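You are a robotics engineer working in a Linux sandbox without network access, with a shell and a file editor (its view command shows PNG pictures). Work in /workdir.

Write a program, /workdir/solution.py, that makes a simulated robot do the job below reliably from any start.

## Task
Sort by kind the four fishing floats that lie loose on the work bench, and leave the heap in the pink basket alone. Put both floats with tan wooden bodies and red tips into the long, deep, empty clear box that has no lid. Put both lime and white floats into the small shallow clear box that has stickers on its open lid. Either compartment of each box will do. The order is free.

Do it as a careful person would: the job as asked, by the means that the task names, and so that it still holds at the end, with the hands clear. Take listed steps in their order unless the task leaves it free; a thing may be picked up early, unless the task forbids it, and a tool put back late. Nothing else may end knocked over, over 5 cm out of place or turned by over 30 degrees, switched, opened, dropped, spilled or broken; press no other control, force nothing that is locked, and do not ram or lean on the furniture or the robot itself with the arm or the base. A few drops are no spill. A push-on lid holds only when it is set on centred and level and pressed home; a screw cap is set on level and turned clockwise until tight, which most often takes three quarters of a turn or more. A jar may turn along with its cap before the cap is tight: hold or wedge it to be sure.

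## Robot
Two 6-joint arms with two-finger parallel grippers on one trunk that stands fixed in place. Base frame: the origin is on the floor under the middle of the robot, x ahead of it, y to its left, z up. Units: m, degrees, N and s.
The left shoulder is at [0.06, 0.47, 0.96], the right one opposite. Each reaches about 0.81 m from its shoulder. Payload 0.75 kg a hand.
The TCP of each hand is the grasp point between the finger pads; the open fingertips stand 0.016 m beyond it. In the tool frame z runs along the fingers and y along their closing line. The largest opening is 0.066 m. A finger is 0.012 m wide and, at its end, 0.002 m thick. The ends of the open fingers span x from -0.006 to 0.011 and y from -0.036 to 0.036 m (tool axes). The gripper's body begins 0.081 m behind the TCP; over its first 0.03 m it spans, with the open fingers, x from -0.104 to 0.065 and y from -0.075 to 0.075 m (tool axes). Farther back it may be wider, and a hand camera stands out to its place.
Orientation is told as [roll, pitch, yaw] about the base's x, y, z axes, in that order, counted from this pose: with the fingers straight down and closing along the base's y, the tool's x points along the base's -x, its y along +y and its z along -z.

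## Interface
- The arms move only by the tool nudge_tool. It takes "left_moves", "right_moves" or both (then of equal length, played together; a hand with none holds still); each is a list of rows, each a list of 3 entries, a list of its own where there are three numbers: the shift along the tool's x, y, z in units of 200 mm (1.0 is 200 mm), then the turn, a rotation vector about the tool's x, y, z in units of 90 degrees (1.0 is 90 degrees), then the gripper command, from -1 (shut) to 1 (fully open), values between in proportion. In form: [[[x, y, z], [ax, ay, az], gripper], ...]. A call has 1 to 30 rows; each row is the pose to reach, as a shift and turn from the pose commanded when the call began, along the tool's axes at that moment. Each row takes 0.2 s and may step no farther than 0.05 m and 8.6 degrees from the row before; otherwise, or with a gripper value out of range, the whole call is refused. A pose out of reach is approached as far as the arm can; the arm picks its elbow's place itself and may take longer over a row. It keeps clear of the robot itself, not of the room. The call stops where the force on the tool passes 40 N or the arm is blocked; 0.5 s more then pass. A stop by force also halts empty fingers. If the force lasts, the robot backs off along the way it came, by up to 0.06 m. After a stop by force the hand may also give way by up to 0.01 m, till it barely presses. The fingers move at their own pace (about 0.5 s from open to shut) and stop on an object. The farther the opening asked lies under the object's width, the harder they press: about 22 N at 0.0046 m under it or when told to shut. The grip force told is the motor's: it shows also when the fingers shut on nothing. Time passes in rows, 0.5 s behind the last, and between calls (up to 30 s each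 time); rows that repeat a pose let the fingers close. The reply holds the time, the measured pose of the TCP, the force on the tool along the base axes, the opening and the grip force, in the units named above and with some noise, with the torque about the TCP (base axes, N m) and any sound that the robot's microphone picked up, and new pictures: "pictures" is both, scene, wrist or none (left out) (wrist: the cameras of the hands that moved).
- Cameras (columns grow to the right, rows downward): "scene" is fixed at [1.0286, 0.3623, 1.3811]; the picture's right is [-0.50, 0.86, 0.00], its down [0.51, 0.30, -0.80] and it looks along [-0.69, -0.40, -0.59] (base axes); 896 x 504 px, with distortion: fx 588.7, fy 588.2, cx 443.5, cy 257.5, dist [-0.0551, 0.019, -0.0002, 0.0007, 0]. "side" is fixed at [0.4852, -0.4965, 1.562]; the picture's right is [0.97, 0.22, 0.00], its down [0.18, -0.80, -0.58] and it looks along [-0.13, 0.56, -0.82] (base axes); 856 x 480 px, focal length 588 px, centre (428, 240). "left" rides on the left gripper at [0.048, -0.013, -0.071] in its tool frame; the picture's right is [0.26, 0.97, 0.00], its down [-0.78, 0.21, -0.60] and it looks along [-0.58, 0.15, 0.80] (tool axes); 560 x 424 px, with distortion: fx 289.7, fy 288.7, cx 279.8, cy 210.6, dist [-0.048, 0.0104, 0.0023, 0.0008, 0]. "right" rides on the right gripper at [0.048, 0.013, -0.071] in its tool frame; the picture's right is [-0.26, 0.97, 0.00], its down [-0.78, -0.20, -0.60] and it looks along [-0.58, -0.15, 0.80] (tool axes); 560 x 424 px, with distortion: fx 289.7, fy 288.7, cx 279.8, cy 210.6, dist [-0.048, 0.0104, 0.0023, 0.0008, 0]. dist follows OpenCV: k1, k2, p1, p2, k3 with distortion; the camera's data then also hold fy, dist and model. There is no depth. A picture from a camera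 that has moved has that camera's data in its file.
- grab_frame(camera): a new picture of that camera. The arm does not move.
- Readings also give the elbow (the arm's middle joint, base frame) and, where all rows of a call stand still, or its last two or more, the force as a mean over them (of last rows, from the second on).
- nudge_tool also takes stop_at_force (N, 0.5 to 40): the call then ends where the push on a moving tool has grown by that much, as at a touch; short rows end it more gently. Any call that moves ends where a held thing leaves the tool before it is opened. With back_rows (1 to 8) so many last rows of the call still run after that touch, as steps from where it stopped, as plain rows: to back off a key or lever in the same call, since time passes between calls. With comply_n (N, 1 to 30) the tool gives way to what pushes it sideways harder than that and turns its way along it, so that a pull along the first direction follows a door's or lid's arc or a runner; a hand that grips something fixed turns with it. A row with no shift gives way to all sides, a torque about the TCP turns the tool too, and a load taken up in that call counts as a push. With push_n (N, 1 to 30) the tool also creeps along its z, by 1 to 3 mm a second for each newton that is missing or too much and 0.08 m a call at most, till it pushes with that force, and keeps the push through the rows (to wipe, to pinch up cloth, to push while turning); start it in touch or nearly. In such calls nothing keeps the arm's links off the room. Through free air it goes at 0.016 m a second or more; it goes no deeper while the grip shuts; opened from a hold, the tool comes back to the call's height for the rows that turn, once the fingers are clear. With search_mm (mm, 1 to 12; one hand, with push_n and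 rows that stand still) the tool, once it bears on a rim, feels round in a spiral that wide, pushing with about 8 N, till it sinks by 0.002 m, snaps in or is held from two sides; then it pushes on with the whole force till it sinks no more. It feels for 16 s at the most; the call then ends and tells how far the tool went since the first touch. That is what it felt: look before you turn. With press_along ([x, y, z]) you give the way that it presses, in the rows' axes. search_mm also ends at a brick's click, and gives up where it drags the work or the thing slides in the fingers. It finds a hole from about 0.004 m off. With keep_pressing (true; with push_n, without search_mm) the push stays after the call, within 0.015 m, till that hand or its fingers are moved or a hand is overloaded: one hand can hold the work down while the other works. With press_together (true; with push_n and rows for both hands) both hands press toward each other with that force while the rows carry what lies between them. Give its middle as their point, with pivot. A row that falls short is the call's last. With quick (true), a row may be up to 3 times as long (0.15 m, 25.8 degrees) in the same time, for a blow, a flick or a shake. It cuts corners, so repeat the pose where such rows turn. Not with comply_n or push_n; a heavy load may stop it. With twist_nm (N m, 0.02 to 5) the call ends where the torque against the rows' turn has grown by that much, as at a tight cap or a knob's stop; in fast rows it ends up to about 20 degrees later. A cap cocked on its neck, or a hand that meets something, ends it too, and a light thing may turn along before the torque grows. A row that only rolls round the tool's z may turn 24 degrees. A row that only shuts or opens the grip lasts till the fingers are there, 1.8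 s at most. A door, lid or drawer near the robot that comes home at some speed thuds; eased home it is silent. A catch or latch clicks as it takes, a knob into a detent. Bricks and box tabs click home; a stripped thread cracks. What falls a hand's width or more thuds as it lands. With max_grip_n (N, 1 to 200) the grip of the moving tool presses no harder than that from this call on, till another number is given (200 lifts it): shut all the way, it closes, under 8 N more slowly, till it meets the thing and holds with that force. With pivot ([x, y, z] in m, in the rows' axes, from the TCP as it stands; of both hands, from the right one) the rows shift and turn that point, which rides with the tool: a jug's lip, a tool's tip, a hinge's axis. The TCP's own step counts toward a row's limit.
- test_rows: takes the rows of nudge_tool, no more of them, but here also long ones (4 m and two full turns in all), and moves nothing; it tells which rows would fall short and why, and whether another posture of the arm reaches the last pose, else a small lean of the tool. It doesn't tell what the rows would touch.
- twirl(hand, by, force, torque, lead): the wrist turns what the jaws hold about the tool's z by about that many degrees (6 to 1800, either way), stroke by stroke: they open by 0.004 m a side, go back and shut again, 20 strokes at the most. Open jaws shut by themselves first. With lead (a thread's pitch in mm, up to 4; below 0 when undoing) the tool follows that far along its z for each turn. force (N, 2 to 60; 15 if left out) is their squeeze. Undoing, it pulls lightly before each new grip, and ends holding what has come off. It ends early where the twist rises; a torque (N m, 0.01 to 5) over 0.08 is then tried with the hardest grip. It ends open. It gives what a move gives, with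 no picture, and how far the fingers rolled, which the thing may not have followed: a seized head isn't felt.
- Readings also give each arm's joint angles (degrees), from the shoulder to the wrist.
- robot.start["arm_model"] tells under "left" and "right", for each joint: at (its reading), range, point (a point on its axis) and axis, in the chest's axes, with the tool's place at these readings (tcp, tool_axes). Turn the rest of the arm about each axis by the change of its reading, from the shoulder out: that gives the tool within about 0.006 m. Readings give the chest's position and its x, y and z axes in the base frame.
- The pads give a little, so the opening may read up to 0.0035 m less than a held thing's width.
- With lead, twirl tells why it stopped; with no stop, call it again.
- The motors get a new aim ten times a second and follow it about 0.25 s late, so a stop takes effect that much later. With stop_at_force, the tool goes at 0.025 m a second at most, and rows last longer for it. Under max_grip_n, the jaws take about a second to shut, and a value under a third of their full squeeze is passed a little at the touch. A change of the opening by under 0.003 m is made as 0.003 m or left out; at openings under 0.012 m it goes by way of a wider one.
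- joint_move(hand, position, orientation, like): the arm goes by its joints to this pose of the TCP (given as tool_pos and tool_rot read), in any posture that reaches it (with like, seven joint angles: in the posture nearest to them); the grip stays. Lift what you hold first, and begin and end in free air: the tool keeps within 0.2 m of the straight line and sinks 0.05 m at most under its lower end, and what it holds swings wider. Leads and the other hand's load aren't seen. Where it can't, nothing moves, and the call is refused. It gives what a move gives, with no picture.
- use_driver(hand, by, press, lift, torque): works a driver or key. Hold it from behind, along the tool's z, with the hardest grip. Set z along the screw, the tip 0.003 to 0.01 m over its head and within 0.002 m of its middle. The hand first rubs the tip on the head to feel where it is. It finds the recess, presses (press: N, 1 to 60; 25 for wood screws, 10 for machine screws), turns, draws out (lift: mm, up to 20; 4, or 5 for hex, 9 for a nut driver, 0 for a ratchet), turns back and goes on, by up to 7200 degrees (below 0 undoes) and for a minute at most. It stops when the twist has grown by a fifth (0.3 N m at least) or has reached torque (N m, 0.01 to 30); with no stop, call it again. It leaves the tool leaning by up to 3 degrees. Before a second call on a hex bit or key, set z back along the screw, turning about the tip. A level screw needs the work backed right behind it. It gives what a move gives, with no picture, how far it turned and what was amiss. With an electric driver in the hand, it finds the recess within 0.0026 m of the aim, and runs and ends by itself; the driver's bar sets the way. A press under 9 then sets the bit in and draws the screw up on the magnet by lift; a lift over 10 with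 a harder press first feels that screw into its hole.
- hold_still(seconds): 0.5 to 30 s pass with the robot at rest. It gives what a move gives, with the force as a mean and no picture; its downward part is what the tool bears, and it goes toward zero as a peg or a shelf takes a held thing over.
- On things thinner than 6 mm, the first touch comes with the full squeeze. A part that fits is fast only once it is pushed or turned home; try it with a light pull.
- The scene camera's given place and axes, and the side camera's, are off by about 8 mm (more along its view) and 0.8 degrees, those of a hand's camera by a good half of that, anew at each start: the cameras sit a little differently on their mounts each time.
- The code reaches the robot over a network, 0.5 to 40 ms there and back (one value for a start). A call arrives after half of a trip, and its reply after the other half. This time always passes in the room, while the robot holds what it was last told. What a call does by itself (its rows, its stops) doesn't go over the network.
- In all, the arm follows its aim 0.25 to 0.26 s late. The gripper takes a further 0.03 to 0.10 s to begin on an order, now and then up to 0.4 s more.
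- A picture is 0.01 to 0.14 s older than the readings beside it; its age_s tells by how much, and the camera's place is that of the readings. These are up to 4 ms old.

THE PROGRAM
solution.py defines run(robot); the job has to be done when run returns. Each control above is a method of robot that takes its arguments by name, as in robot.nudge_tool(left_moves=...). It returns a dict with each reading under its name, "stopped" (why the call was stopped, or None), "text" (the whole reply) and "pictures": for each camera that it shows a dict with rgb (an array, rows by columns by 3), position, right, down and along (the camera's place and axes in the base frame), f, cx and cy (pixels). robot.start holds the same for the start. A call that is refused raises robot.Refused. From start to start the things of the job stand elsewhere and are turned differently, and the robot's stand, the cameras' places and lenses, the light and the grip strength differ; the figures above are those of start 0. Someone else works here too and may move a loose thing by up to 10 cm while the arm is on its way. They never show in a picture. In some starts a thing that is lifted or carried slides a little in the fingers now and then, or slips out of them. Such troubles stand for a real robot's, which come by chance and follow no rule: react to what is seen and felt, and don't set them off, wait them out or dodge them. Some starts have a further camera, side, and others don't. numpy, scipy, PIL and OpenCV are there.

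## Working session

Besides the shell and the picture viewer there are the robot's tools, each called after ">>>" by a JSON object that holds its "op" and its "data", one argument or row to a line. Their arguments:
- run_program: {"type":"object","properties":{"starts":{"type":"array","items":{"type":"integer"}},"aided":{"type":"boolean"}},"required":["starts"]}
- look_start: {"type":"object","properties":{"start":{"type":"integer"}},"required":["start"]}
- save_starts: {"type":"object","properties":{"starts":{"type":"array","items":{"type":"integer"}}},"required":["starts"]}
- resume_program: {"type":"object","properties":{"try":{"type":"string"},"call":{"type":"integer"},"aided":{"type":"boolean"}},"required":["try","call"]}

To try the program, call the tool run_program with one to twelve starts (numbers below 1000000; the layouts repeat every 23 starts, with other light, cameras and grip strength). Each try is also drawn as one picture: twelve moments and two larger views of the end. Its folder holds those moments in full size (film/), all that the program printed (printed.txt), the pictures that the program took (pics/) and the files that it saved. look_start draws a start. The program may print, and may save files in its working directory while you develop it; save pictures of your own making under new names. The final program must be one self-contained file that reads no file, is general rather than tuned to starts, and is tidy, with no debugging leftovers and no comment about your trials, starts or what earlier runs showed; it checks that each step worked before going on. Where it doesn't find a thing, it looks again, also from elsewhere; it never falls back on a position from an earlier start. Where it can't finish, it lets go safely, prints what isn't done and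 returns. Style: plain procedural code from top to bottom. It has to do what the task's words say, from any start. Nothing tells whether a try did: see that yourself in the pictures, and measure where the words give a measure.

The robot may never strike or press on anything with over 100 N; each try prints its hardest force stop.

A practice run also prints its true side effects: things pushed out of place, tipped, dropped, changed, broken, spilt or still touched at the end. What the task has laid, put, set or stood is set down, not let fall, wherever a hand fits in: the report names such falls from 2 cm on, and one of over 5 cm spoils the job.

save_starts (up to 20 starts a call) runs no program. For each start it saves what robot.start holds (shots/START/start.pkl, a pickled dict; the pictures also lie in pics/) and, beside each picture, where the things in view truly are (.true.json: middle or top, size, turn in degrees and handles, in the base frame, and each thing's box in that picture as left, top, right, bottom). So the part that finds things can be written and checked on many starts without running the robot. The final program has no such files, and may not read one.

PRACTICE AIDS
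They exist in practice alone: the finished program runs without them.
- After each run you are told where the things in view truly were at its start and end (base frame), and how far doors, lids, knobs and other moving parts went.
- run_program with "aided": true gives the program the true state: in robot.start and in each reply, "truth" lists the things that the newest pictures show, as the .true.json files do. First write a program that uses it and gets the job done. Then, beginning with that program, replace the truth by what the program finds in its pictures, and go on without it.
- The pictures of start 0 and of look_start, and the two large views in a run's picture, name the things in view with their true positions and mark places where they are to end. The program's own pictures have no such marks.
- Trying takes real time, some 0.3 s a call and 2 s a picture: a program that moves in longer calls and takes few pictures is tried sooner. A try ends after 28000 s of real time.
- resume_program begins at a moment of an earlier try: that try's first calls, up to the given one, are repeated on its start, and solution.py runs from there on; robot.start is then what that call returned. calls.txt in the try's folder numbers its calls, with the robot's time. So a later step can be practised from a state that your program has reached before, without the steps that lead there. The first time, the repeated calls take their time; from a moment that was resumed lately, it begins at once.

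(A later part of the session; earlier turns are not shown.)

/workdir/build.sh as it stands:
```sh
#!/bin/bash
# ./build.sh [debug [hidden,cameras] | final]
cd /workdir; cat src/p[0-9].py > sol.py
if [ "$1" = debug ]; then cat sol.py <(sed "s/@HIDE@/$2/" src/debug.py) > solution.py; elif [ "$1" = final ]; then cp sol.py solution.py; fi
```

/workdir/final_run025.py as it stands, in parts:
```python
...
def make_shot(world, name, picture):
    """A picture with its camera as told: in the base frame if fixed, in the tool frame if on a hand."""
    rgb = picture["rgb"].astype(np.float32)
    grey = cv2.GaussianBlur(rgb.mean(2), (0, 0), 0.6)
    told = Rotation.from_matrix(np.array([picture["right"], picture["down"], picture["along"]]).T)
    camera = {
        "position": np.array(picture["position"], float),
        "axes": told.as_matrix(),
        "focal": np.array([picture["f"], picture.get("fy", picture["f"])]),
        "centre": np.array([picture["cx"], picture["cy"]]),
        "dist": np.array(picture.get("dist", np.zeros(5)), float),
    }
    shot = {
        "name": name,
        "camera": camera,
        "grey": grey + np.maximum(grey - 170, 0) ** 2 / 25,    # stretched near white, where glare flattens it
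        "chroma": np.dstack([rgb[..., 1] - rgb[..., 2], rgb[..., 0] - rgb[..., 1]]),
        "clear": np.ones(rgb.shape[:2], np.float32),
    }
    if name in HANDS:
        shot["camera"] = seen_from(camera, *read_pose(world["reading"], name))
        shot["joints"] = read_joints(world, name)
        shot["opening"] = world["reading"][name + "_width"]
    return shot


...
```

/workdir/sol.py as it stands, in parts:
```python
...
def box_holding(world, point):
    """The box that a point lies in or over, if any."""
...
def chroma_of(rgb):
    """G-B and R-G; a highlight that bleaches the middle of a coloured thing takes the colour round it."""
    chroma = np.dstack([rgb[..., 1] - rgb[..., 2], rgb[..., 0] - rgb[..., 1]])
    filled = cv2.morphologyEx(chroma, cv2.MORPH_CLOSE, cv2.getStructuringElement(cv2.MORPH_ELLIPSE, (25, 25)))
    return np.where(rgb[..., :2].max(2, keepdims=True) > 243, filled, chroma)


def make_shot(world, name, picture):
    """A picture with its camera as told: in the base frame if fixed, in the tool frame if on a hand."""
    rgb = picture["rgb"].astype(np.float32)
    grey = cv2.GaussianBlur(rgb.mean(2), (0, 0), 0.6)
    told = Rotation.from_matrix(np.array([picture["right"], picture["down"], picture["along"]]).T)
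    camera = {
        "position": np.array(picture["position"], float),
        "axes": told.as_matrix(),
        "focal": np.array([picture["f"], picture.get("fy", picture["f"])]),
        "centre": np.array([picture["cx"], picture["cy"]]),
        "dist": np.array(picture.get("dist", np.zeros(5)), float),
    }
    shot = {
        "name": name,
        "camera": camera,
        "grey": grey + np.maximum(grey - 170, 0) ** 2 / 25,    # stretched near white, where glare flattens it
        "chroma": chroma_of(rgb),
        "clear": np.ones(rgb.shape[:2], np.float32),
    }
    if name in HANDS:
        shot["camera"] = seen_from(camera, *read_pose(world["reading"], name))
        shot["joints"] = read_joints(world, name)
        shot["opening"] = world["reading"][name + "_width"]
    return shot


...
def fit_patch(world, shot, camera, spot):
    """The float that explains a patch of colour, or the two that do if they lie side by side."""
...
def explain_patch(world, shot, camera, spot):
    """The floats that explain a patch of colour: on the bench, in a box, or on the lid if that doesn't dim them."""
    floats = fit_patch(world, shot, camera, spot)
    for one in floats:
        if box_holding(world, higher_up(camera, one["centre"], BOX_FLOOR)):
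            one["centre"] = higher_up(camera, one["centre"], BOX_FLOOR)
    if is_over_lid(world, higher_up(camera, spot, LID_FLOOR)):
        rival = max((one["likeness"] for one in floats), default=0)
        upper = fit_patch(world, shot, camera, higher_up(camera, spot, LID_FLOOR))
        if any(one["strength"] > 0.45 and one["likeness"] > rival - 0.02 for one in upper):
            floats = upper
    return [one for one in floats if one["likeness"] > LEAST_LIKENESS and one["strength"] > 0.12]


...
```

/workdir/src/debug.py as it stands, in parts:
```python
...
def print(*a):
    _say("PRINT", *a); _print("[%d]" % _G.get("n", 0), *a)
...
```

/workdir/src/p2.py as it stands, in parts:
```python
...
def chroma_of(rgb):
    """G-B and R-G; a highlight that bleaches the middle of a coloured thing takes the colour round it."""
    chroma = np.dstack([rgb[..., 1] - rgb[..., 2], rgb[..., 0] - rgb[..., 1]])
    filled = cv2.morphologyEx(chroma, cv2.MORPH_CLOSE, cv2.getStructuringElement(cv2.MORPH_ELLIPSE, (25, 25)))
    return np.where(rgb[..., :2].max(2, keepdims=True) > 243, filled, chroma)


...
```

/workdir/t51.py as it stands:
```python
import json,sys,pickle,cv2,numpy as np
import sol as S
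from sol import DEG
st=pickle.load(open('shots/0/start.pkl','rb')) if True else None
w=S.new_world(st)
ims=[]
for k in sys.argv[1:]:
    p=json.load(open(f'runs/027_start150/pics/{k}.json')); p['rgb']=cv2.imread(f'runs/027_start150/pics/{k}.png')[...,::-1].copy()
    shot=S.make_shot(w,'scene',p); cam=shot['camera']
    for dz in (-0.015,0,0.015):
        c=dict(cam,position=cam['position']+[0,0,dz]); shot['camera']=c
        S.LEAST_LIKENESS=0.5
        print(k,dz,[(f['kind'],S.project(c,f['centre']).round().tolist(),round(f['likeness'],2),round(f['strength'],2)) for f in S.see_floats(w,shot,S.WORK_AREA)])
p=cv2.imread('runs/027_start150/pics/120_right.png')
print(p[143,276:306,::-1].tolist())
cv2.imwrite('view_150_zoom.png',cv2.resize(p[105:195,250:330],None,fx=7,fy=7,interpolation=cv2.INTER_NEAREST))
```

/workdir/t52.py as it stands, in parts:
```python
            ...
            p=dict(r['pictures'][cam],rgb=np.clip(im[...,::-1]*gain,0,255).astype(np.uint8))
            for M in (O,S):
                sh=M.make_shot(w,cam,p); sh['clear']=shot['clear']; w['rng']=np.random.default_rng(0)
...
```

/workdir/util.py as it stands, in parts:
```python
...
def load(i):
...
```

```bash
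cd /workdir && python3 t53.py | head -2; cat > t54.py <<'E'
import pickle,numpy as np
R=pickle.load(open('b52a.pkl','rb'))+pickle.load(open('b52b.pkl','rb'))
for gain in (1.0,1.35):
    Z=[[r for r in R if r['gain']==gain and r['M']==M] for M in('sol_old','sol')]
    cnt={}
    for a,b in zip(*Z):
        for tag,x,y in (('lost',a,b),('won',b,a)):
            for k,h in x['hit'].items():
                if k not in y['hit']:
                    key=(tag,a['cam'] in('left','right'),'box' if h[1][2]>0.768 else 'bench'); cnt[key]=cnt.get(key,0)+1
                    if gain==1 or (tag=='lost' and h[0]>0.79): print(gain,tag,a['run'],a['n'],a['cam'],round(h[0],2),h[1].round(3))
    print(gain,sorted(cnt.items()))
E
python3 t54.py
```

```text
1.0 hand  sol_old  pics 399 true 1596 hit 879 false 2 flips 8 L5/50 [0.775 0.906]
1.0 hand  sol      pics 399 true 1596 hit 874 false 2 flips 7 L5/50 [0.774 0.9  ]
1.0 won 028_start150 98 side 0.76 [0.614 0.069 0.769]
1.0 won 028_start150 133 side 0.77 [0.613 0.069 0.769]
1.0 won 011_start12 170 side 0.78 [0.626 0.085 0.769]
1.0 lost 011_start18 127 scene 0.8 [0.595 0.031 0.769]
1.0 lost 011_start18 127 scene 0.77 [0.601 0.042 0.769]
1.0 lost 011_start18 160 scene 0.79 [0.595 0.031 0.769]
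1.0 lost 011_start18 160 scene 0.77 [0.601 0.042 0.769]
1.0 lost 011_start30 100 scene 0.72 [0.645 0.085 0.769]
1.0 lost 011_start30 195 right 0.72 [0.629 0.063 0.769]
1.0 lost 011_start30 195 right 0.74 [0.645 0.087 0.769]
1.0 lost 011_start30 197 scene 0.73 [0.644 0.086 0.769]
1.0 lost 018_start47 164 left 0.78 [ 0.499 -0.108  0.769]
1.0 lost 018_start47 164 left 0.78 [ 0.508 -0.122  0.769]
1.0 lost 012_start24 156 scene 0.72 [0.592 0.028 0.769]
1.0 lost 012_start31 124 scene 0.82 [0.645 0.086 0.769]
1.0 lost 012_start31 157 scene 0.82 [0.645 0.086 0.769]
1.0 lost 012_start43 169 side 0.72 [0.612 0.056 0.769]
1.0 lost 018_start48 96 scene 0.73 [0.588 0.043 0.769]
1.0 lost 018_start48 136 scene 0.72 [0.589 0.043 0.769]
1.0 lost 018_start48 172 scene 0.73 [0.603 0.059 0.769]
1.0 lost 018_start48 172 scene 0.73 [0.589 0.043 0.769]
1.0 lost 018_start48 178 right 0.85 [0.59  0.043 0.769]
1.0 [(('lost', False, 'box'), 14), (('lost', True, 'box'), 5), (('won', False, 'box'), 3)]
1.35 lost 028_start150 168 left 0.84 [0.614 0.068 0.769]
1.35 lost 028_start150 173 left 0.83 [0.614 0.067 0.769]
1.35 lost 011_start12 133 scene 0.79 [0.605 0.061 0.769]
1.35 lost 011_start12 136 right 0.8 [0.603 0.059 0.769]
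1.35 lost 011_start12 138 right 0.81 [0.604 0.061 0.769]
1.35 lost 011_start12 140 right 0.81 [0.605 0.06  0.769]
1.35 lost 011_start12 169 scene 0.79 [0.604 0.062 0.769]
1.35 lost 011_start14 94 left 0.84 [0.654 0.233 0.766]
1.35 lost 011_start16 162 right 0.83 [0.568 0.03  0.769]
1.35 lost 011_start33 126 scene 0.81 [0.65  0.094 0.769]
1.35 lost 011_start33 162 right 0.81 [0.65  0.093 0.769]
1.35 lost 011_start33 190 right 0.83 [0.633 0.069 0.769]
1.35 lost 011_start33 192 scene 0.81 [0.65  0.092 0.769]
1.35 lost 011_start33 198 right 0.82 [0.651 0.094 0.769]
1.35 lost 014_start34 122 left 0.83 [0.608 0.046 0.769]
1.35 lost 014_start34 122 left 0.81 [0.597 0.03  0.769]
1.35 lost 014_start34 181 left 0.81 [0.608 0.047 0.769]
1.35 lost 014_start34 181 left 0.8 [0.597 0.031 0.769]
1.35 lost 014_start34 184 right 0.81 [0.595 0.032 0.769]
1.35 lost 014_start37 148 right 0.82 [0.593 0.021 0.769]
1.35 lost 019_start51 176 left 0.81 [0.61  0.036 0.769]
1.35 lost 019_start51 176 left 0.81 [0.597 0.025 0.769]
1.35 lost 012_start20 162 right 0.8 [0.588 0.043 0.769]
1.35 lost 012_start31 124 scene 0.8 [0.645 0.086 0.769]
1.35 lost 012_start31 157 scene 0.8 [0.645 0.086 0.769]
1.35 lost 012_start43 132 right 0.82 [0.596 0.036 0.769]
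1.35 lost 012_start43 137 right 0.85 [0.596 0.036 0.769]
1.35 lost 012_start43 137 right 0.8 [0.611 0.054 0.769]
1.35 lost 012_start43 166 right 0.81 [0.597 0.035 0.769]
1.35 lost 018_start49 182 right 0.81 [0.596 0.049 0.769]
1.35 [(('lost', False, 'box'), 23), (('lost', True, 'bench'), 2), (('lost', True, 'box'), 39), (('won', False, 'bench'), 16), (('won', False, 'box'), 20), (('won', True, 'bench'), 32), (('won', True, 'box'), 6)]
```

```bash
cd /workdir && python3 - <<'E'
import glob
def sub(a,b):
    f=[g for g in glob.glob('src/p*.py') if a in open(g).read()]; assert len(f)==1,a
    s=open(f[0]).read(); assert s.count(a)==1; open(f[0],'w').write(s.replace(a,b))
sub('''    return np.where(rgb[..., :2].max(2, keepdims=True) > 243, filled, chroma)
''','''    bleached = (rgb.max(2) > 243) & (filled.max(2) > 55)
    return np.where(bleached[..., None], filled, chroma)
''')
sub('bleaches the middle of a coloured thing','bleaches the middle of a vivid thing')
E
./build.sh; python3 t51.py 120_right | head -3
cp b52a.pkl b52a_1.pkl; cp b52b.pkl b52b_1.pkl
sed -e 's/for M in (O,S):/for M in (S,):/' -e "s/^out=\[\]/out=[r for r in pickle.load(open(sys.argv[1][:4]+'_1.pkl','rb')) if r['M']=='sol_old']/" t52.py > t55.py
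export OMP_NUM_THREADS=1 OPENBLAS_NUM_THREADS=1
python3 t55.py b52a.pkl 028_start150 011_start12 011_start14 011_start16 011_start18 011_start30 011_start32 011_start33 014_start34 014_start37 018_start46 018_start47 019_start51 > b52a.txt 2>&1 &
python3 t55.py b52b.pkl 012_start20 012_start24 012_start26 012_start27 012_start28 012_start29 012_start31 012_start43 014_start38 014_start39 018_start48 018_start49 019_start57 > b52b.txt 2>&1 &
wait; python3 t53.py; python3 t54.py
```

```text
120_right -0.015 [('lime', [289.0, 145.0], 0.91, 0.42), ('lime', [85.0, 158.0], 0.91, 0.94), ('wooden', [235.0, 327.0], 0.8, 0.14), ('wooden', [341.0, 345.0], 0.82, 0.48)]
120_right 0 [('lime', [85.0, 159.0], 0.95, 1.08), ('lime', [290.0, 146.0], 0.84, 0.48), ('wooden', [236.0, 327.0], 0.82, 0.16), ('wooden', [341.0, 345.0], 0.83, 0.51)]
120_right 0.015 [('lime', [85.0, 158.0], 0.95, 1.1), ('lime', [291.0, 147.0], 0.77, 0.48), ('wooden', [236.0, 327.0], 0.81, 0.16), ('wooden', [340.0, 345.0], 0.83, 0.53)]
Still running in the background as job /tmp/bash_jobs.1000/9baae3933ed1 (pid 4431).
```

```bash
tail -n +4 /tmp/bash_jobs.1000/9baae3933ed1/stdout | cut -c1-240; cat /tmp/bash_jobs.1000/9baae3933ed1/stderr
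```

```text
1.0 hand  sol_old  pics 399 true 1596 hit 879 false 2 flips 8 L5/50 [0.775 0.906]
1.0 hand  sol      pics 399 true 1596 hit 877 false 2 flips 7 L5/50 [0.778 0.9  ]
   shift mm [0.1 0.6 1.1 2.6]
1.0 fixed sol_old  pics 213 true 852 hit 774 false 0 flips 0 L5/50 [0.766 0.867]
1.0 fixed sol      pics 213 true 852 hit 763 false 0 flips 0 L5/50 [0.769 0.866]
   shift mm [0.1 0.3 0.5 1.6]
1.35 hand  sol_old  pics 399 true 1596 hit 815 false 9 flips 13 L5/50 [0.758 0.874]
1.35 hand  sol      pics 399 true 1596 hit 821 false 8 flips 9 L5/50 [0.762 0.879]
   shift mm [ 0.3  1.1  2.4 12.4]
   newfalse 011_start30 174 right [('lime', [0.374, 0.07, 0.766], 0.75, 0.22)]
   newfalse 014_start39 118 right [('lime', [0.647, 0.244, 0.766], 0.74, 0.33)]
1.35 fixed sol_old  pics 213 true 852 hit 742 false 10 flips 1 L5/50 [0.74  0.837]
1.35 fixed sol      pics 213 true 852 hit 733 false 7 flips 4 L5/50 [0.756 0.847]
   shift mm [ 0.2  0.8  1.6 20.5]
1.0 won 011_start12 170 side 0.78 [0.626 0.085 0.769]
1.0 won 011_start14 161 side 0.72 [0.602 0.032 0.769]
1.0 lost 011_start18 60 side 0.76 [0.592 0.035 0.769]
1.0 lost 011_start18 127 scene 0.8 [0.595 0.031 0.769]
1.0 lost 011_start18 127 scene 0.77 [0.601 0.042 0.769]
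1.0 lost 011_start18 160 scene 0.79 [0.595 0.031 0.769]
1.0 lost 011_start18 160 scene 0.77 [0.601 0.042 0.769]
1.0 lost 011_start30 100 scene 0.72 [0.645 0.085 0.769]
1.0 lost 011_start30 195 right 0.72 [0.629 0.063 0.769]
1.0 lost 011_start30 195 right 0.74 [0.645 0.087 0.769]
1.0 lost 011_start30 197 scene 0.73 [0.644 0.086 0.769]
1.0 lost 018_start47 164 left 0.78 [ 0.499 -0.108  0.769]
1.0 lost 018_start47 164 left 0.78 [ 0.508 -0.122  0.769]
1.0 lost 012_start24 156 scene 0.72 [0.592 0.028 0.769]
1.0 lost 012_start43 169 side 0.72 [0.612 0.056 0.769]
1.0 lost 018_start48 96 scene 0.73 [0.588 0.043 0.769]
1.0 lost 018_start48 136 scene 0.72 [0.589 0.043 0.769]
1.0 lost 018_start48 172 scene 0.73 [0.603 0.059 0.769]
1.0 lost 018_start48 172 scene 0.73 [0.589 0.043 0.769]
1.0 won 019_start57 177 right 0.81 [0.6   0.047 0.769]
1.0 won 019_start57 177 right 0.78 [0.618 0.057 0.769]
1.0 [(('lost', False, 'box'), 13), (('lost', True, 'box'), 4), (('won', False, 'box'), 2), (('won', True, 'box'), 2)]
1.35 lost 028_start150 168 left 0.84 [0.614 0.068 0.769]
1.35 lost 028_start150 173 left 0.83 [0.614 0.067 0.769]
1.35 lost 011_start12 133 scene 0.79 [0.605 0.061 0.769]
1.35 lost 011_start14 94 left 0.84 [0.654 0.233 0.766]
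1.35 lost 011_start14 158 right 0.8 [0.604 0.035 0.769]
1.35 lost 011_start33 126 scene 0.81 [0.65  0.094 0.769]
1.35 lost 011_start33 159 scene 0.82 [0.65  0.093 0.769]
1.35 lost 011_start33 190 right 0.83 [0.633 0.069 0.769]
1.35 lost 011_start33 192 scene 0.81 [0.65  0.092 0.769]
1.35 lost 011_start33 198 right 0.82 [0.651 0.094 0.769]
1.35 lost 014_start34 122 left 0.83 [0.608 0.046 0.769]
1.35 lost 014_start34 122 left 0.81 [0.597 0.03  0.769]
1.35 lost 014_start34 181 left 0.81 [0.608 0.047 0.769]
1.35 lost 014_start34 181 left 0.8 [0.597 0.031 0.769]
1.35 lost 014_start34 184 right 0.81 [0.595 0.032 0.769]
1.35 lost 014_start37 146 scene 0.83 [0.596 0.036 0.769]
1.35 lost 019_start51 176 left 0.81 [0.61  0.036 0.769]
1.35 lost 019_start51 176 left 0.81 [0.597 0.025 0.769]
1.35 lost 012_start31 124 scene 0.8 [0.645 0.086 0.769]
1.35 lost 012_start31 157 scene 0.8 [0.645 0.086 0.769]
1.35 lost 012_start43 132 right 0.82 [0.596 0.036 0.769]
1.35 lost 012_start43 166 right 0.81 [0.597 0.035 0.769]
1.35 lost 018_start49 176 scene 0.83 [0.59  0.031 0.769]
1.35 [(('lost', False, 'box'), 20), (('lost', True, 'bench'), 4), (('lost', True, 'box'), 24), (('won', False, 'bench'), 7), (('won', False, 'box'), 4), (('won', True, 'bench'), 28), (('won', True, 'box'), 6)]
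```

```bash
cd /workdir && sed -n 310,329p sol.py; rm -r src && cp -r src_run025 src && python3 - <<'E'
import glob
def sub(a,b):
    f=[g for g in glob.glob('src/p*.py') if a in open(g).read()]; assert len(f)==1,a
    s=open(f[0]).read(); assert s.count(a)==1; open(f[0],'w').write(s.replace(a,b))
sub('''    told = Rotation.from_matrix(np.array([picture["right"]''','''    chroma = np.dstack([rgb[..., 1] - rgb[..., 2], rgb[..., 0] - rgb[..., 1]])
    filled = cv2.morphologyEx(chroma, cv2.MORPH_CLOSE, cv2.getStructuringElement(cv2.MORPH_ELLIPSE, (25, 25)))
    bleached = rgb[..., :2].max(2, keepdims=True) > 243
    told = Rotation.from_matrix(np.array([picture["right"]''')
sub('''        "chroma": np.dstack([rgb[..., 1] - rgb[..., 2], rgb[..., 0] - rgb[..., 1]]),
''','''        "chroma": chroma,
        "matt chroma": np.where(bleached, filled, chroma),      # highlights take the colour round them
''')
sub('''dim them."""
    floats = fit_patch(world, shot, camera, spot)
''','''dim them."""
    if not box_holding(world, spot):                            # in a box, the glare between two floats is no highlight
        shot = dict(shot, chroma=shot["matt chroma"])
    floats = fit_patch(world, shot, camera, spot)
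''')
E
./build.sh; diff final_run025.py sol.py; python3 lint.py sol.py; python3 t51.py 120_right | head -3
export OMP_NUM_THREADS=1 OPENBLAS_NUM_THREADS=1
python3 t55.py b52a.pkl 028_start150 011_start12 011_start14 011_start16 011_start18 011_start30 011_start32 011_start33 014_start34 014_start37 018_start46 018_start47 019_start51 > b52a.txt 2>&1 &
python3 t55.py b52b.pkl 012_start20 012_start24 012_start26 012_start27 012_start28 012_start29 012_start31 012_start43 014_start38 014_start39 018_start48 018_start49 019_start57 > b52b.txt 2>&1 &
wait; python3 t53.py; python3 t54.py
```

```text
def box_holding(world, point):
    """The box that a point lies in or over, if any."""
    for box in sorted(world["found"]):
        origin, axes = box_pose(world, box)
        if (np.abs((point - origin) @ axes)[:2] < BOXES[box]["half"]).all():
            return box
    return None


def is_over_lid(world, point):
    origin, axes = box_pose(world, "shallow")
    along, across, _ = (point - origin) @ axes
    near, far = BOXES["shallow"]["lid"]
    return abs(along) < BOXES["shallow"]["half"][0] - 2 * WALL and near + 2 * WALL < across < far - 2 * WALL


def resting_place(world, centre):
    """What a float with this centre lies in: a box, the lid, or None for the bench."""
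    return "lid" if centre[2] > BENCH + LID_FLOOR else box_holding(world, centre)

366a367,369
>     chroma = np.dstack([rgb[..., 1] - rgb[..., 2], rgb[..., 0] - rgb[..., 1]])
>     filled = cv2.morphologyEx(chroma, cv2.MORPH_CLOSE, cv2.getStructuringElement(cv2.MORPH_ELLIPSE, (25, 25)))
>     bleached = rgb[..., :2].max(2, keepdims=True) > 243
379c382,383
<         "chroma": np.dstack([rgb[..., 1] - rgb[..., 2], rgb[..., 0] - rgb[..., 1]]),
---
>         "chroma": chroma,
>         "matt chroma": np.where(bleached, filled, chroma),      # highlights take the colour round them
839a844,845
>     if not box_holding(world, spot):                            # in a box, the glare between two floats is no highlight
>         shot = dict(shot, chroma=shot["matt chroma"])
unused top {'run'}
120_right -0.015 [('lime', [289.0, 145.0], 0.91, 0.41), ('lime', [85.0, 158.0], 0.91, 0.94), ('wooden', [341.0, 345.0], 0.82, 0.48), ('wooden', [235.0, 327.0], 0.75, 0.13)]
120_right 0 [('lime', [85.0, 159.0], 0.95, 1.07), ('lime', [290.0, 146.0], 0.84, 0.45), ('wooden', [341.0, 345.0], 0.84, 0.52), ('wooden', [236.0, 327.0], 0.78, 0.14)]
120_right 0.015 [('lime', [85.0, 158.0], 0.95, 1.1), ('lime', [291.0, 147.0], 0.77, 0.47), ('wooden', [236.0, 327.0], 0.79, 0.15), ('wooden', [340.0, 345.0], 0.84, 0.53)]
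Still running in the background as job /tmp/bash_jobs.1000/d6b9e7f46575 (pid 4642).
```

```bash
grep -A100 "^1.0 hand  sol_old" /tmp/bash_jobs.1000/d6b9e7f46575/stdout | cut -c1-260; cat /tmp/bash_jobs.1000/d6b9e7f46575/stderr
```

```text
1.0 hand  sol_old  pics 399 true 1596 hit 879 false 2 flips 8 L5/50 [0.775 0.906]
1.0 hand  sol      pics 399 true 1596 hit 880 false 1 flips 9 L5/50 [0.773 0.904]
   shift mm [0.  0.5 0.9 3.7]
1.0 fixed sol_old  pics 213 true 852 hit 774 false 0 flips 0 L5/50 [0.766 0.867]
1.0 fixed sol      pics 213 true 852 hit 773 false 0 flips 0 L5/50 [0.766 0.867]
   shift mm [0.  0.3 0.4 0.9]
1.35 hand  sol_old  pics 399 true 1596 hit 815 false 9 flips 13 L5/50 [0.758 0.874]
1.35 hand  sol      pics 399 true 1596 hit 845 false 3 flips 17 L5/50 [0.765 0.88 ]
   shift mm [0.  0.8 1.4 3.6]
   newfalse 014_start39 118 right [('lime', [0.647, 0.242, 0.766], 0.75, 0.33)]
1.35 fixed sol_old  pics 213 true 852 hit 742 false 10 flips 1 L5/50 [0.74  0.837]
1.35 fixed sol      pics 213 true 852 hit 758 false 4 flips 1 L5/50 [0.742 0.845]
   shift mm [0.  0.6 1.7 4.7]
1.0 lost 011_start30 100 scene 0.72 [0.645 0.085 0.769]
1.0 won 014_start39 118 right 0.73 [0.646 0.245 0.766]
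1.0 [(('lost', False, 'box'), 1), (('won', True, 'bench'), 1)]
1.35 lost 011_start14 94 left 0.84 [0.654 0.233 0.766]
1.35 [(('lost', True, 'bench'), 2), (('won', False, 'bench'), 16), (('won', True, 'bench'), 32)]
```

```bash
cd /workdir && ./build.sh final && python3 lint.py solution.py && awk 'length>120' solution.py | wc -l && cp solution.py final_run029.py && cp -r src src_run029
```

```text
unused top {'run'}
0
```

>>> {"op": "run_program", "data": {
  "starts": [151,152,153,154,155,156,157,158,159,160,161,162]
}}

```text
start 151: the program ran to its end; ended at 405 s after 180 calls; force stops 0; side effects: none; picture: runs/029_start151/film.png
truly, at the start (base frame, m): wooden float middle [0.573, 0.226, 0.766], turned 38.0 degrees; deep sorting box middle [0.622, 0.085, 0.791], turned -135.0 degrees; wooden float middle [0.555, 0.148, 0.766], turned 0.0 degrees; large lime float middle [0.444, 0.048, 0.767], turned 65.0 degrees; labelled sorting box middle [0.543, -0.179, 0.775], turned 1.0 degrees; large lime float middle [0.274, -0.035, 0.767], turned -42.0 degrees; labelled sorting box lid middle [0.542, -0.087, 0.785], turned to 179.5 degrees (shut 0.0, open 182.0)
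truly, at the end (base frame, m): wooden float middle [0.593, 0.038, 0.769], turned 135.0 degrees; deep sorting box middle [0.622, 0.085, 0.791], turned -135.0 degrees; wooden float middle [0.615, 0.059, 0.769], turned -40.0 degrees; large lime float middle [0.51, -0.178, 0.77], turned 36.0 degrees; labelled sorting box middle [0.543, -0.179, 0.775], turned 1.0 degrees; large lime float middle [0.575, -0.172, 0.77], turned -146.0 degrees; dish cloth middle [0.474, -0.575, 0.801], its own corners [[0.465, -0.41, 0.801], [0.312, -0.578, 0.802], [0.481, -0.733, 0.801], [0.633, -0.565, 0.801]], 100% lying open; labelled sorting box lid middle [0.542, -0.087, 0.785], turned to 179.5 degrees (shut 0.0, open 182.0); test glass middle [0.707, -0.311, 0.822], turned -135.0 degrees
truly, parts that move: labelled sorting box lid turns from 0 (shut) to 182 (open) degrees: 179.5 at the start, 179.5 to 179.5 on the way, 179.5 at the end; scale tare button slides from 0 (shut) to 2 (open) mm: -0 at the start, -0 to -0 on the way, -0 at the end; swivel box lid turns from 0 (shut) to 182 (open) degrees: -0 at the start, -0 to -0 on the way, -0 at the end; top right small parts cabinet drawer slides from 0 (shut) to 117 (open) mm: 0 at the start, 0 to 0 on the way, 0 at the end
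a lime float is set down in the shallow box
a wooden float is set down in the deep box
a wooden float is set down in the deep box
a lime float is set down in the shallow box
sorted: 2 of 2 wooden floats in the deep box, 2 of 2 lime floats in the shallow box

start 152: the program ran to its end; ended at 404 s after 181 calls; force stops 0; side effects: none; picture: runs/029_start152/film.png
truly, at the start (base frame, m): wooden float middle [0.645, 0.232, 0.766], turned -29.0 degrees; deep sorting box middle [0.622, 0.085, 0.791], turned -135.0 degrees; wooden float middle [0.479, 0.158, 0.766], turned -107.0 degrees; large lime float middle [0.426, 0.064, 0.767], turned 170.0 degrees; labelled sorting box middle [0.537, -0.167, 0.775], turned 0.0 degrees; large lime float middle [0.341, -0.011, 0.767], turned 91.0 degrees; labelled sorting box lid middle [0.537, -0.075, 0.785], turned to 179.5 degrees (shut 0.0, open 182.0); white jar lid middle [0.654, -0.046, 0.767], turned -135.0 degrees
truly, at the end (base frame, m): wooden float middle [0.581, 0.027, 0.769], turned -37.0 degrees; deep sorting box middle [0.622, 0.085, 0.791], turned -135.0 degrees; wooden float middle [0.599, 0.043, 0.769], turned -43.0 degrees; large lime float middle [0.564, -0.154, 0.77], turned -155.0 degrees; labelled sorting box middle [0.537, -0.167, 0.775], turned 0.0 degrees; large lime float middle [0.503, -0.174, 0.77], turned 36.0 degrees; dish cloth middle [0.474, -0.575, 0.801], its own corners [[0.465, -0.41, 0.801], [0.312, -0.578, 0.802], [0.481, -0.733, 0.801], [0.633, -0.565, 0.801]], 100% lying open; labelled sorting box lid middle [0.537, -0.075, 0.785], turned to 179.5 degrees (shut 0.0, open 182.0); test glass middle [0.707, -0.311, 0.822], turned -135.0 degrees
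truly, parts that move: labelled sorting box lid turns from 0 (shut) to 182 (open) degrees: 179.5 at the start, 179.5 to 179.5 on the way, 179.5 at the end; scale tare button slides from 0 (shut) to 2 (open) mm: -0 at the start, -0 to -0 on the way, -0 at the end; swivel box lid turns from 0 (shut) to 182 (open) degrees: -0 at the start, -0 to -0 on the way, -0 at the end; top right small parts cabinet drawer slides from 0 (shut) to 117 (open) mm: 0 at the start, 0 to 0 on the way, 0 at the end
a wooden float is set down in the deep box
a lime float is set down in the shallow box
a wooden float is set down in the deep box
a lime float is set down in the shallow box
sorted: 2 of 2 wooden floats in the deep box, 2 of 2 lime floats in the shallow box

start 153: the program ran to its end; ended at 365 s after 178 calls; force stops 0; side effects: none; picture: runs/029_start153/film.png
truly, at the start (base frame, m): wooden float middle [0.325, 0.218, 0.766], turned -94.0 degrees; deep sorting box middle [0.478, 0.169, 0.791], turned -85.0 degrees; wooden float middle [0.328, 0.071, 0.766], turned 55.0 degrees; large lime float middle [0.304, -0.021, 0.767], turned -115.0 degrees; labelled sorting box middle [0.466, -0.172, 0.775], turned 24.0 degrees; large lime float middle [0.341, -0.201, 0.767], turned 84.0 degrees; labelled sorting box lid middle [0.428, -0.089, 0.785], turned to 179.5 degrees (shut 0.0, open 182.0); white jar lid middle [0.595, 0.03, 0.767], turned -90.0 degrees; red jar lid middle [0.6, 0.13, 0.767], turned -90.0 degrees
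truly, at the end (base frame, m): wooden float middle [0.485, 0.124, 0.769], turned 8.0 degrees; deep sorting box middle [0.478, 0.171, 0.791], turned -85.0 degrees; wooden float middle [0.471, 0.226, 0.769], turned -177.0 degrees; large lime float middle [0.431, -0.168, 0.77], turned 174.0 degrees; labelled sorting box middle [0.466, -0.172, 0.775], turned 25.0 degrees; large lime float middle [0.491, -0.165, 0.77], turned -65.0 degrees; mobile phone middle [0.586, 0.344, 0.764], turned -84.0 degrees; white bottle cap middle [0.64, 0.45, 0.766], turned -90.0 degrees; labelled sorting box lid middle [0.428, -0.089, 0.785], turned to 179.5 degrees (shut 0.0, open 182.0)
truly, parts that move: labelled sorting box lid turns from 0 (shut) to 182 (open) degrees: 179.5 at the start, 179.5 to 179.5 on the way, 179.5 at the end; swivel box lid turns from 0 (shut) to 182 (open) degrees: -0 at the start, -0 to -0 on the way, -0 at the end; pliers handle turns from 0 (shut) to 28 (open) degrees: 0 at the start, 0 to 0 on the way, 0 at the end; scale tare button slides from 0 (shut) to 2 (open) mm: -0 at the start, -0 to -0 on the way, -0 at the end
a wooden float is set down in the deep box
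a lime float is set down in the shallow box
a wooden float is set down in the deep box
a lime float is set down in the shallow box
sorted: 2 of 2 wooden floats in the deep box, 2 of 2 lime floats in the shallow box

start 154: the program ran to its end; ended at 382 s after 176 calls; force stops 0; side effects: none; picture: runs/029_start154/film.png
truly, at the start (base frame, m): wooden float middle [0.643, 0.247, 0.766], turned 99.0 degrees; deep sorting box middle [0.603, 0.077, 0.791], turned -138.0 degrees; wooden float middle [0.48, 0.163, 0.766], turned -112.0 degrees; large lime float middle [0.37, 0.023, 0.767], turned -101.0 degrees; labelled sorting box middle [0.467, -0.167, 0.775], turned -100.0 degrees; large lime float middle [0.315, -0.04, 0.767], turned -153.0 degrees; labelled sorting box lid middle [0.558, -0.183, 0.785], turned to 179.5 degrees (shut 0.0, open 182.0)
truly, at the end (base frame, m): wooden float middle [0.589, 0.048, 0.769], turned 134.0 degrees; deep sorting box middle [0.602, 0.076, 0.791], turned -138.0 degrees; wooden float middle [0.572, 0.027, 0.769], turned -48.0 degrees; large lime float middle [0.464, -0.202, 0.77], turned 169.0 degrees; labelled sorting box middle [0.467, -0.167, 0.775], turned -100.0 degrees; large lime float middle [0.463, -0.133, 0.77], turned -130.0 degrees; dish cloth middle [0.474, -0.575, 0.801], its own corners [[0.465, -0.41, 0.801], [0.312, -0.578, 0.802], [0.481, -0.733, 0.801], [0.633, -0.565, 0.801]], 100% lying open; labelled sorting box lid middle [0.558, -0.183, 0.785], turned to 179.5 degrees (shut 0.0, open 182.0); test glass middle [0.707, -0.311, 0.822], turned -135.0 degrees
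truly, parts that move: labelled sorting box lid turns from 0 (shut) to 182 (open) degrees: 179.5 at the start, 179.5 to 179.5 on the way, 179.5 at the end; scale tare button slides from 0 (shut) to 2 (open) mm: -0 at the start, -0 to -0 on the way, -0 at the end; swivel box lid turns from 0 (shut) to 182 (open) degrees: -0 at the start, -0 to -0 on the way, -0 at the end
a lime float is set down in the shallow box
a wooden float is set down in the deep box
a lime float is set down in the shallow box
a wooden float is set down in the deep box
sorted: 2 of 2 wooden floats in the deep box, 2 of 2 lime floats in the shallow box

start 155: the program ran to its end; ended at 386 s after 178 calls; force stops 0; side effects: none; picture: runs/029_start155/film.png
truly, at the start (base frame, m): wooden float middle [0.669, 0.265, 0.766], turned 104.0 degrees; deep sorting box middle [0.622, 0.085, 0.791], turned -135.0 degrees; wooden float middle [0.594, 0.18, 0.766], turned -152.0 degrees; large lime float middle [0.38, 0.052, 0.767], turned -146.0 degrees; labelled sorting box middle [0.489, -0.143, 0.775], turned -51.0 degrees; large lime float middle [0.4, -0.066, 0.767], turned 116.0 degrees; labelled sorting box lid middle [0.561, -0.086, 0.785], turned to 179.5 degrees (shut 0.0, open 182.0)
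truly, at the end (base frame, m): wooden float middle [0.641, 0.093, 0.769], turned 137.0 degrees; deep sorting box middle [0.673, 0.145, 0.791], turned -135.0 degrees; wooden float middle [0.664, 0.107, 0.769], turned 101.0 degrees; large lime float middle [0.469, -0.118, 0.77], turned -137.0 degrees; labelled sorting box middle [0.489, -0.143, 0.775], turned -51.0 degrees; large lime float middle [0.511, -0.174, 0.77], turned 39.0 degrees; dish cloth middle [0.474, -0.575, 0.801], its own corners [[0.465, -0.41, 0.801], [0.312, -0.577, 0.802], [0.481, -0.733, 0.801], [0.634, -0.565, 0.801]], 100% lying open
truly, parts that move: labelled sorting box lid turns from 0 (shut) to 182 (open) degrees: 179.5 at the start, 179.5 to 179.6 on the way, 179.6 at the end; scale tare button slides from 0 (shut) to 2 (open) mm: -0 at the start, -0 to -0 on the way, -0 at the end; swivel box lid turns from 0 (shut) to 182 (open) degrees: -0 at the start, -0 to -0 on the way, -0 at the end
a lime float is set down in the shallow box
a wooden float is set down in the deep box
a lime float is set down in the shallow box
a wooden float is set down in the deep box
sorted: 2 of 2 wooden floats in the deep box, 2 of 2 lime floats in the shallow box

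start 156: the program ran to its end; ended at 384 s after 175 calls; force stops 0; side effects: none; picture: runs/029_start156/film.png
truly, at the start (base frame, m): wooden float middle [0.569, 0.157, 0.766], turned 106.0 degrees; deep sorting box middle [0.622, 0.085, 0.791], turned -135.0 degrees; wooden float middle [0.416, 0.118, 0.766], turned -103.0 degrees; large lime float middle [0.505, -0.047, 0.767], turned 21.0 degrees; labelled sorting box middle [0.514, -0.179, 0.775], turned -57.0 degrees; large lime float middle [0.409, -0.075, 0.767], turned 41.0 degrees; labelled sorting box lid middle [0.591, -0.129, 0.785], turned to 179.5 degrees (shut 0.0, open 182.0); white jar lid middle [0.654, -0.046, 0.767], turned -135.0 degrees
truly, at the end (base frame, m): wooden float middle [0.606, 0.045, 0.769], turned 128.0 degrees; deep sorting box middle [0.622, 0.085, 0.791], turned -135.0 degrees; wooden float middle [0.592, 0.032, 0.769], turned -50.0 degrees; large lime float middle [0.519, -0.21, 0.77], turned -20.0 degrees; labelled sorting box middle [0.513, -0.181, 0.775], turned -57.0 degrees; large lime float middle [0.496, -0.153, 0.77], turned -23.0 degrees; dish cloth middle [0.474, -0.575, 0.801], its own corners [[0.465, -0.41, 0.801], [0.312, -0.577, 0.802], [0.481, -0.733, 0.801], [0.634, -0.565, 0.801]], 100% lying open; labelled sorting box lid middle [0.59, -0.131, 0.785], turned to 179.6 degrees (shut 0.0, open 182.0); test glass middle [0.707, -0.311, 0.822], turned -135.0 degrees
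truly, parts that move: labelled sorting box lid turns from 0 (shut) to 182 (open) degrees: 179.5 at the start, 179.5 to 179.6 on the way, 179.6 at the end; scale tare button slides from 0 (shut) to 2 (open) mm: -0 at the start, -0 to -0 on the way, -0 at the end; swivel box lid turns from 0 (shut) to 182 (open) degrees: -0 at the start, -0 to -0 on the way, -0 at the end; middle right small parts cabinet drawer slides from 0 (shut) to 117 (open) mm: 0 at the start, 0 to 0 on the way, 0 at the end
a wooden float is set down in the deep box
a lime float is set down in the shallow box
a wooden float is set down in the deep box
a lime float is set down in the shallow box
sorted: 2 of 2 wooden floats in the deep box, 2 of 2 lime floats in the shallow box

start 157: the program ran to its end; ended at 478 s after 219 calls; force stops 2, the hardest at 40 N; side effects: none; picture: runs/029_start157/film.png
truly, at the start (base frame, m): wooden float middle [0.604, 0.278, 0.766], turned -136.0 degrees; deep sorting box middle [0.676, 0.142, 0.791], turned -132.0 degrees; wooden float middle [0.482, 0.178, 0.766], turned -142.0 degrees; large lime float middle [0.422, 0.109, 0.767], turned -34.0 degrees; labelled sorting box middle [0.56, -0.136, 0.775], turned 40.0 degrees; large lime float middle [0.372, 0.058, 0.767], turned -144.0 degrees; labelled sorting box lid middle [0.501, -0.066, 0.785], turned to 179.5 degrees (shut 0.0, open 182.0); white jar lid middle [0.689, -0.01, 0.767], turned -135.0 degrees
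truly, at the end (base frame, m): wooden float middle [0.675, 0.104, 0.769], turned -81.0 degrees; deep sorting box middle [0.676, 0.142, 0.791], turned -132.0 degrees; wooden float middle [0.647, 0.09, 0.769], turned -47.0 degrees; large lime float middle [0.594, -0.123, 0.77], turned -170.0 degrees; labelled sorting box middle [0.56, -0.136, 0.775], turned 40.0 degrees; large lime float middle [0.536, -0.163, 0.77], turned 125.0 degrees; dish cloth middle [0.51, -0.54, 0.801], its own corners [[0.5, -0.374, 0.801], [0.348, -0.542, 0.802], [0.516, -0.697, 0.801], [0.669, -0.53, 0.801]], 100% lying open; labelled sorting box lid middle [0.501, -0.066, 0.785], turned to 179.6 degrees (shut 0.0, open 182.0)
truly, parts that move: labelled sorting box lid turns from 0 (shut) to 182 (open) degrees: 179.5 at the start, 179.5 to 179.6 on the way, 179.6 at the end; scale tare button slides from 0 (shut) to 2 (open) mm: -0 at the start, -0 to -0 on the way, -0 at the end; swivel box lid turns from 0 (shut) to 182 (open) degrees: -0 at the start, -0 to -0 on the way, -0 at the end
a wooden float is set down in the deep box
a wooden float is set down in the deep box
a lime float is set down in the shallow box
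a lime float is set down for the other hand
a lime float is set down in the shallow box
sorted: 2 of 2 wooden floats in the deep box, 2 of 2 lime floats in the shallow box

start 158: the program ran to its end; ended at 394 s after 179 calls; force stops 0; side effects: none; picture: runs/029_start158/film.png
truly, at the start (base frame, m): wooden float middle [0.541, 0.213, 0.766], turned -134.0 degrees; deep sorting box middle [0.622, 0.085, 0.791], turned -135.0 degrees; wooden float middle [0.504, 0.215, 0.766], turned -140.0 degrees; large lime float middle [0.435, 0.064, 0.767], turned 41.0 degrees; labelled sorting box middle [0.5, -0.138, 0.775], turned 10.0 degrees; large lime float middle [0.397, -0.029, 0.767], turned -140.0 degrees; labelled sorting box lid middle [0.483, -0.048, 0.785], turned to 179.5 degrees (shut 0.0, open 182.0); white jar lid middle [0.654, -0.046, 0.767], turned -135.0 degrees
truly, at the end (base frame, m): wooden float middle [0.591, 0.032, 0.769], turned 135.0 degrees; deep sorting box middle [0.622, 0.085, 0.791], turned -135.0 degrees; wooden float middle [0.607, 0.045, 0.769], turned 147.0 degrees; large lime float middle [0.539, -0.126, 0.77], turned 99.0 degrees; labelled sorting box middle [0.5, -0.138, 0.775], turned 10.0 degrees; large lime float middle [0.473, -0.14, 0.77], turned 94.0 degrees; dish cloth middle [0.474, -0.575, 0.801], its own corners [[0.465, -0.41, 0.801], [0.312, -0.578, 0.802], [0.481, -0.733, 0.801], [0.633, -0.565, 0.801]], 100% lying open; labelled sorting box lid middle [0.483, -0.048, 0.785], turned to 179.5 degrees (shut 0.0, open 182.0)
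truly, parts that move: labelled sorting box lid turns from 0 (shut) to 182 (open) degrees: 179.5 at the start, 179.5 to 179.5 on the way, 179.5 at the end; scale tare button slides from 0 (shut) to 2 (open) mm: -0 at the start, -0 to -0 on the way, -0 at the end; swivel box lid turns from 0 (shut) to 182 (open) degrees: -0 at the start, -0 to -0 on the way, -0 at the end
a wooden float is set down in the deep box
a wooden float is set down in the deep box
a lime float is set down in the shallow box
a lime float is set down in the shallow box
sorted: 2 of 2 wooden floats in the deep box, 2 of 2 lime floats in the shallow box

start 159: the program ran to its end; ended at 431 s after 179 calls; force stops 0; side effects: none; picture: runs/029_start159/film.png
truly, at the start (base frame, m): wooden float middle [0.657, 0.242, 0.766], turned -38.0 degrees; deep sorting box middle [0.707, 0.147, 0.791], turned -136.0 degrees; wooden float middle [0.52, 0.136, 0.766], turned -13.0 degrees; large lime float middle [0.503, 0.031, 0.767], turned 152.0 degrees; labelled sorting box middle [0.513, -0.126, 0.775], turned -57.0 degrees; large lime float middle [0.385, -0.085, 0.767], turned -122.0 degrees; labelled sorting box lid middle [0.59, -0.076, 0.785], turned to 179.5 degrees (shut 0.0, open 182.0)
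truly, at the end (base frame, m): wooden float middle [0.67, 0.093, 0.769], turned -51.0 degrees; deep sorting box middle [0.707, 0.147, 0.791], turned -136.0 degrees; wooden float middle [0.686, 0.114, 0.769], turned -39.0 degrees; large lime float middle [0.51, -0.093, 0.77], turned -81.0 degrees; labelled sorting box middle [0.513, -0.126, 0.775], turned -57.0 degrees; large lime float middle [0.54, -0.146, 0.77], turned -97.0 degrees; dish cloth middle [0.545, -0.575, 0.801], its own corners [[0.536, -0.41, 0.801], [0.383, -0.578, 0.802], [0.552, -0.733, 0.801], [0.704, -0.565, 0.801]], 100% lying open
truly, parts that move: labelled sorting box lid turns from 0 (shut) to 182 (open) degrees: 179.5 at the start, 179.5 to 179.5 on the way, 179.5 at the end; swivel box lid turns from 0 (shut) to 182 (open) degrees: -0 at the start, -0 to -0 on the way, -0 at the end; scale tare button slides from 0 (shut) to 2 (open) mm: -0 at the start, -0 to -0 on the way, -0 at the end
a lime float is set down in the shallow box
a wooden float is set down in the deep box
a wooden float is set down in the deep box
a lime float is set down in the shallow box
sorted: 2 of 2 wooden floats in the deep box, 2 of 2 lime floats in the shallow box

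start 160: the program ran to its end; ended at 460 s after 206 calls; force stops 0; side effects: none; picture: runs/029_start160/film.png
truly, at the start (base frame, m): wooden float middle [0.638, 0.255, 0.766], turned 83.0 degrees; deep sorting box middle [0.595, 0.046, 0.791], turned 44.0 degrees; wooden float middle [0.589, 0.197, 0.766], turned -35.0 degrees; large lime float middle [0.475, 0.112, 0.767], turned 140.0 degrees; labelled sorting box middle [0.489, -0.182, 0.775], turned 99.0 degrees; large lime float middle [0.326, -0.011, 0.767], turned 156.0 degrees; labelled sorting box lid middle [0.398, -0.197, 0.785], turned to 179.5 degrees (shut 0.0, open 182.0); white jar lid middle [0.654, -0.046, 0.767], turned -135.0 degrees; scale tare button middle [0.731, -0.116, 0.779], slid to -0.0 (shut 0.0, open 0.002)
truly, at the end (base frame, m): wooden float middle [0.583, 0.012, 0.769], turned 141.0 degrees; deep sorting box middle [0.595, 0.046, 0.791], turned 44.0 degrees; wooden float middle [0.564, -0.006, 0.769], turned -43.0 degrees; large lime float middle [0.486, -0.212, 0.77], turned -51.0 degrees; labelled sorting box middle [0.489, -0.182, 0.775], turned 99.0 degrees; large lime float middle [0.495, -0.15, 0.77], turned 0.0 degrees; labelled sorting box lid middle [0.398, -0.197, 0.785], turned to 179.5 degrees (shut 0.0, open 182.0); dish cloth middle [0.474, -0.575, 0.801], its own corners [[0.465, -0.41, 0.801], [0.312, -0.578, 0.802], [0.481, -0.733, 0.801], [0.633, -0.565, 0.801]], 100% lying open; test glass middle [0.707, -0.311, 0.822], turned -135.0 degrees
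truly, parts that move: labelled sorting box lid turns from 0 (shut) to 182 (open) degrees: 179.5 at the start, 179.5 to 179.5 on the way, 179.5 at the end; scale tare button slides from 0 (shut) to 2 (open) mm: -0 at the start, -0 to -0 on the way, -0 at the end; swivel box lid turns from 0 (shut) to 182 (open) degrees: -0 at the start, -0 to -0 on the way, -0 at the end
a lime float is set down in the shallow box
a wooden float is set down in the deep box
a wooden float is set down in the deep box
a lime float is set down for the other hand
a lime float is set down in the shallow box
sorted: 2 of 2 wooden floats in the deep box, 2 of 2 lime floats in the shallow box

start 161: the program ran to its end; ended at 404 s after 179 calls; force stops 0; side effects: none; picture: runs/029_start161/film.png
truly, at the start (base frame, m): wooden float middle [0.609, 0.201, 0.766], turned -57.0 degrees; deep sorting box middle [0.622, 0.085, 0.791], turned -135.0 degrees; wooden float middle [0.513, 0.127, 0.766], turned 22.0 degrees; large lime float middle [0.383, -0.02, 0.767], turned -83.0 degrees; labelled sorting box middle [0.44, -0.168, 0.775], turned -30.0 degrees; large lime float middle [0.325, 0.014, 0.767], turned 9.0 degrees; labelled sorting box lid middle [0.486, -0.088, 0.785], turned to 179.4 degrees (shut 0.0, open 182.0); white jar lid middle [0.654, -0.046, 0.767], turned -135.0 degrees; scale tare button middle [0.731, -0.116, 0.779], slid to -0.0 (shut 0.0, open 0.002)
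truly, at the end (base frame, m): wooden float middle [0.599, 0.045, 0.769], turned -48.0 degrees; deep sorting box middle [0.622, 0.085, 0.791], turned -135.0 degrees; wooden float middle [0.58, 0.027, 0.769], turned -63.0 degrees; large lime float middle [0.469, -0.186, 0.77], turned -179.0 degrees; labelled sorting box middle [0.44, -0.168, 0.775], turned -30.0 degrees; large lime float middle [0.416, -0.161, 0.77], turned 58.0 degrees; dish cloth middle [0.474, -0.575, 0.801], its own corners [[0.465, -0.41, 0.801], [0.312, -0.577, 0.802], [0.481, -0.733, 0.801], [0.634, -0.565, 0.801]], 100% lying open; labelled sorting box lid middle [0.486, -0.088, 0.785], turned to 179.7 degrees (shut 0.0, open 182.0)
truly, parts that move: labelled sorting box lid turns from 0 (shut) to 182 (open) degrees: 179.4 at the start, 179.4 to 179.7 on the way, 179.7 at the end; scale tare button slides from 0 (shut) to 2 (open) mm: -0 at the start, -0 to -0 on the way, -0 at the end; swivel box lid turns from 0 (shut) to 182 (open) degrees: -0 at the start, -0 to -0 on the way, -0 at the end
a lime float is set down in the shallow box
a lime float is set down in the shallow box
a wooden float is set down in the deep box
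a wooden float is set down in the deep box
sorted: 2 of 2 wooden floats in the deep box, 2 of 2 lime floats in the shallow box

start 162: the program ran to its end; ended at 395 s after 171 calls; force stops 0; side effects: none; picture: runs/029_start162/film.png
truly, at the start (base frame, m): wooden float middle [0.567, 0.166, 0.766], turned 179.0 degrees; deep sorting box middle [0.622, 0.085, 0.791], turned -135.0 degrees; wooden float middle [0.442, 0.14, 0.766], turned -99.0 degrees; large lime float middle [0.424, -0.037, 0.767], turned -109.0 degrees; labelled sorting box middle [0.529, -0.104, 0.775], turned -150.0 degrees; large lime float middle [0.294, -0.019, 0.767], turned -88.0 degrees; labelled sorting box lid middle [0.574, -0.184, 0.785], turned to 179.5 degrees (shut 0.0, open 182.0); white jar lid middle [0.654, -0.046, 0.767], turned -135.0 degrees; scale tare button middle [0.731, -0.116, 0.779], slid to -0.0 (shut 0.0, open 0.002)
truly, at the end (base frame, m): wooden float middle [0.602, 0.042, 0.769], turned 142.0 degrees; deep sorting box middle [0.622, 0.084, 0.791], turned -135.0 degrees; wooden float middle [0.589, 0.031, 0.769], turned -37.0 degrees; large lime float middle [0.56, -0.094, 0.77], turned -118.0 degrees; labelled sorting box middle [0.529, -0.104, 0.775], turned -150.0 degrees; large lime float middle [0.502, -0.122, 0.77], turned 171.0 degrees; dish cloth middle [0.474, -0.575, 0.801], its own corners [[0.465, -0.41, 0.801], [0.312, -0.578, 0.802], [0.481, -0.733, 0.801], [0.633, -0.565, 0.801]], 100% lying open; labelled sorting box lid middle [0.574, -0.184, 0.785], turned to 179.5 degrees (shut 0.0, open 182.0); test glass middle [0.707, -0.311, 0.822], turned -135.0 degrees
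truly, parts that move: labelled sorting box lid turns from 0 (shut) to 182 (open) degrees: 179.5 at the start, 179.5 to 179.5 on the way, 179.5 at the end; scale tare button slides from 0 (shut) to 2 (open) mm: -0 at the start, -0 to -0 on the way, -0 at the end; swivel box lid turns from 0 (shut) to 182 (open) degrees: -0 at the start, -0 to -0 on the way, -0 at the end
a wooden float is set down in the deep box
a lime float is set down in the shallow box
a lime float is set down in the shallow box
a wooden float is set down in the deep box
sorted: 2 of 2 wooden floats in the deep box, 2 of 2 lime floats in the shallow box
```

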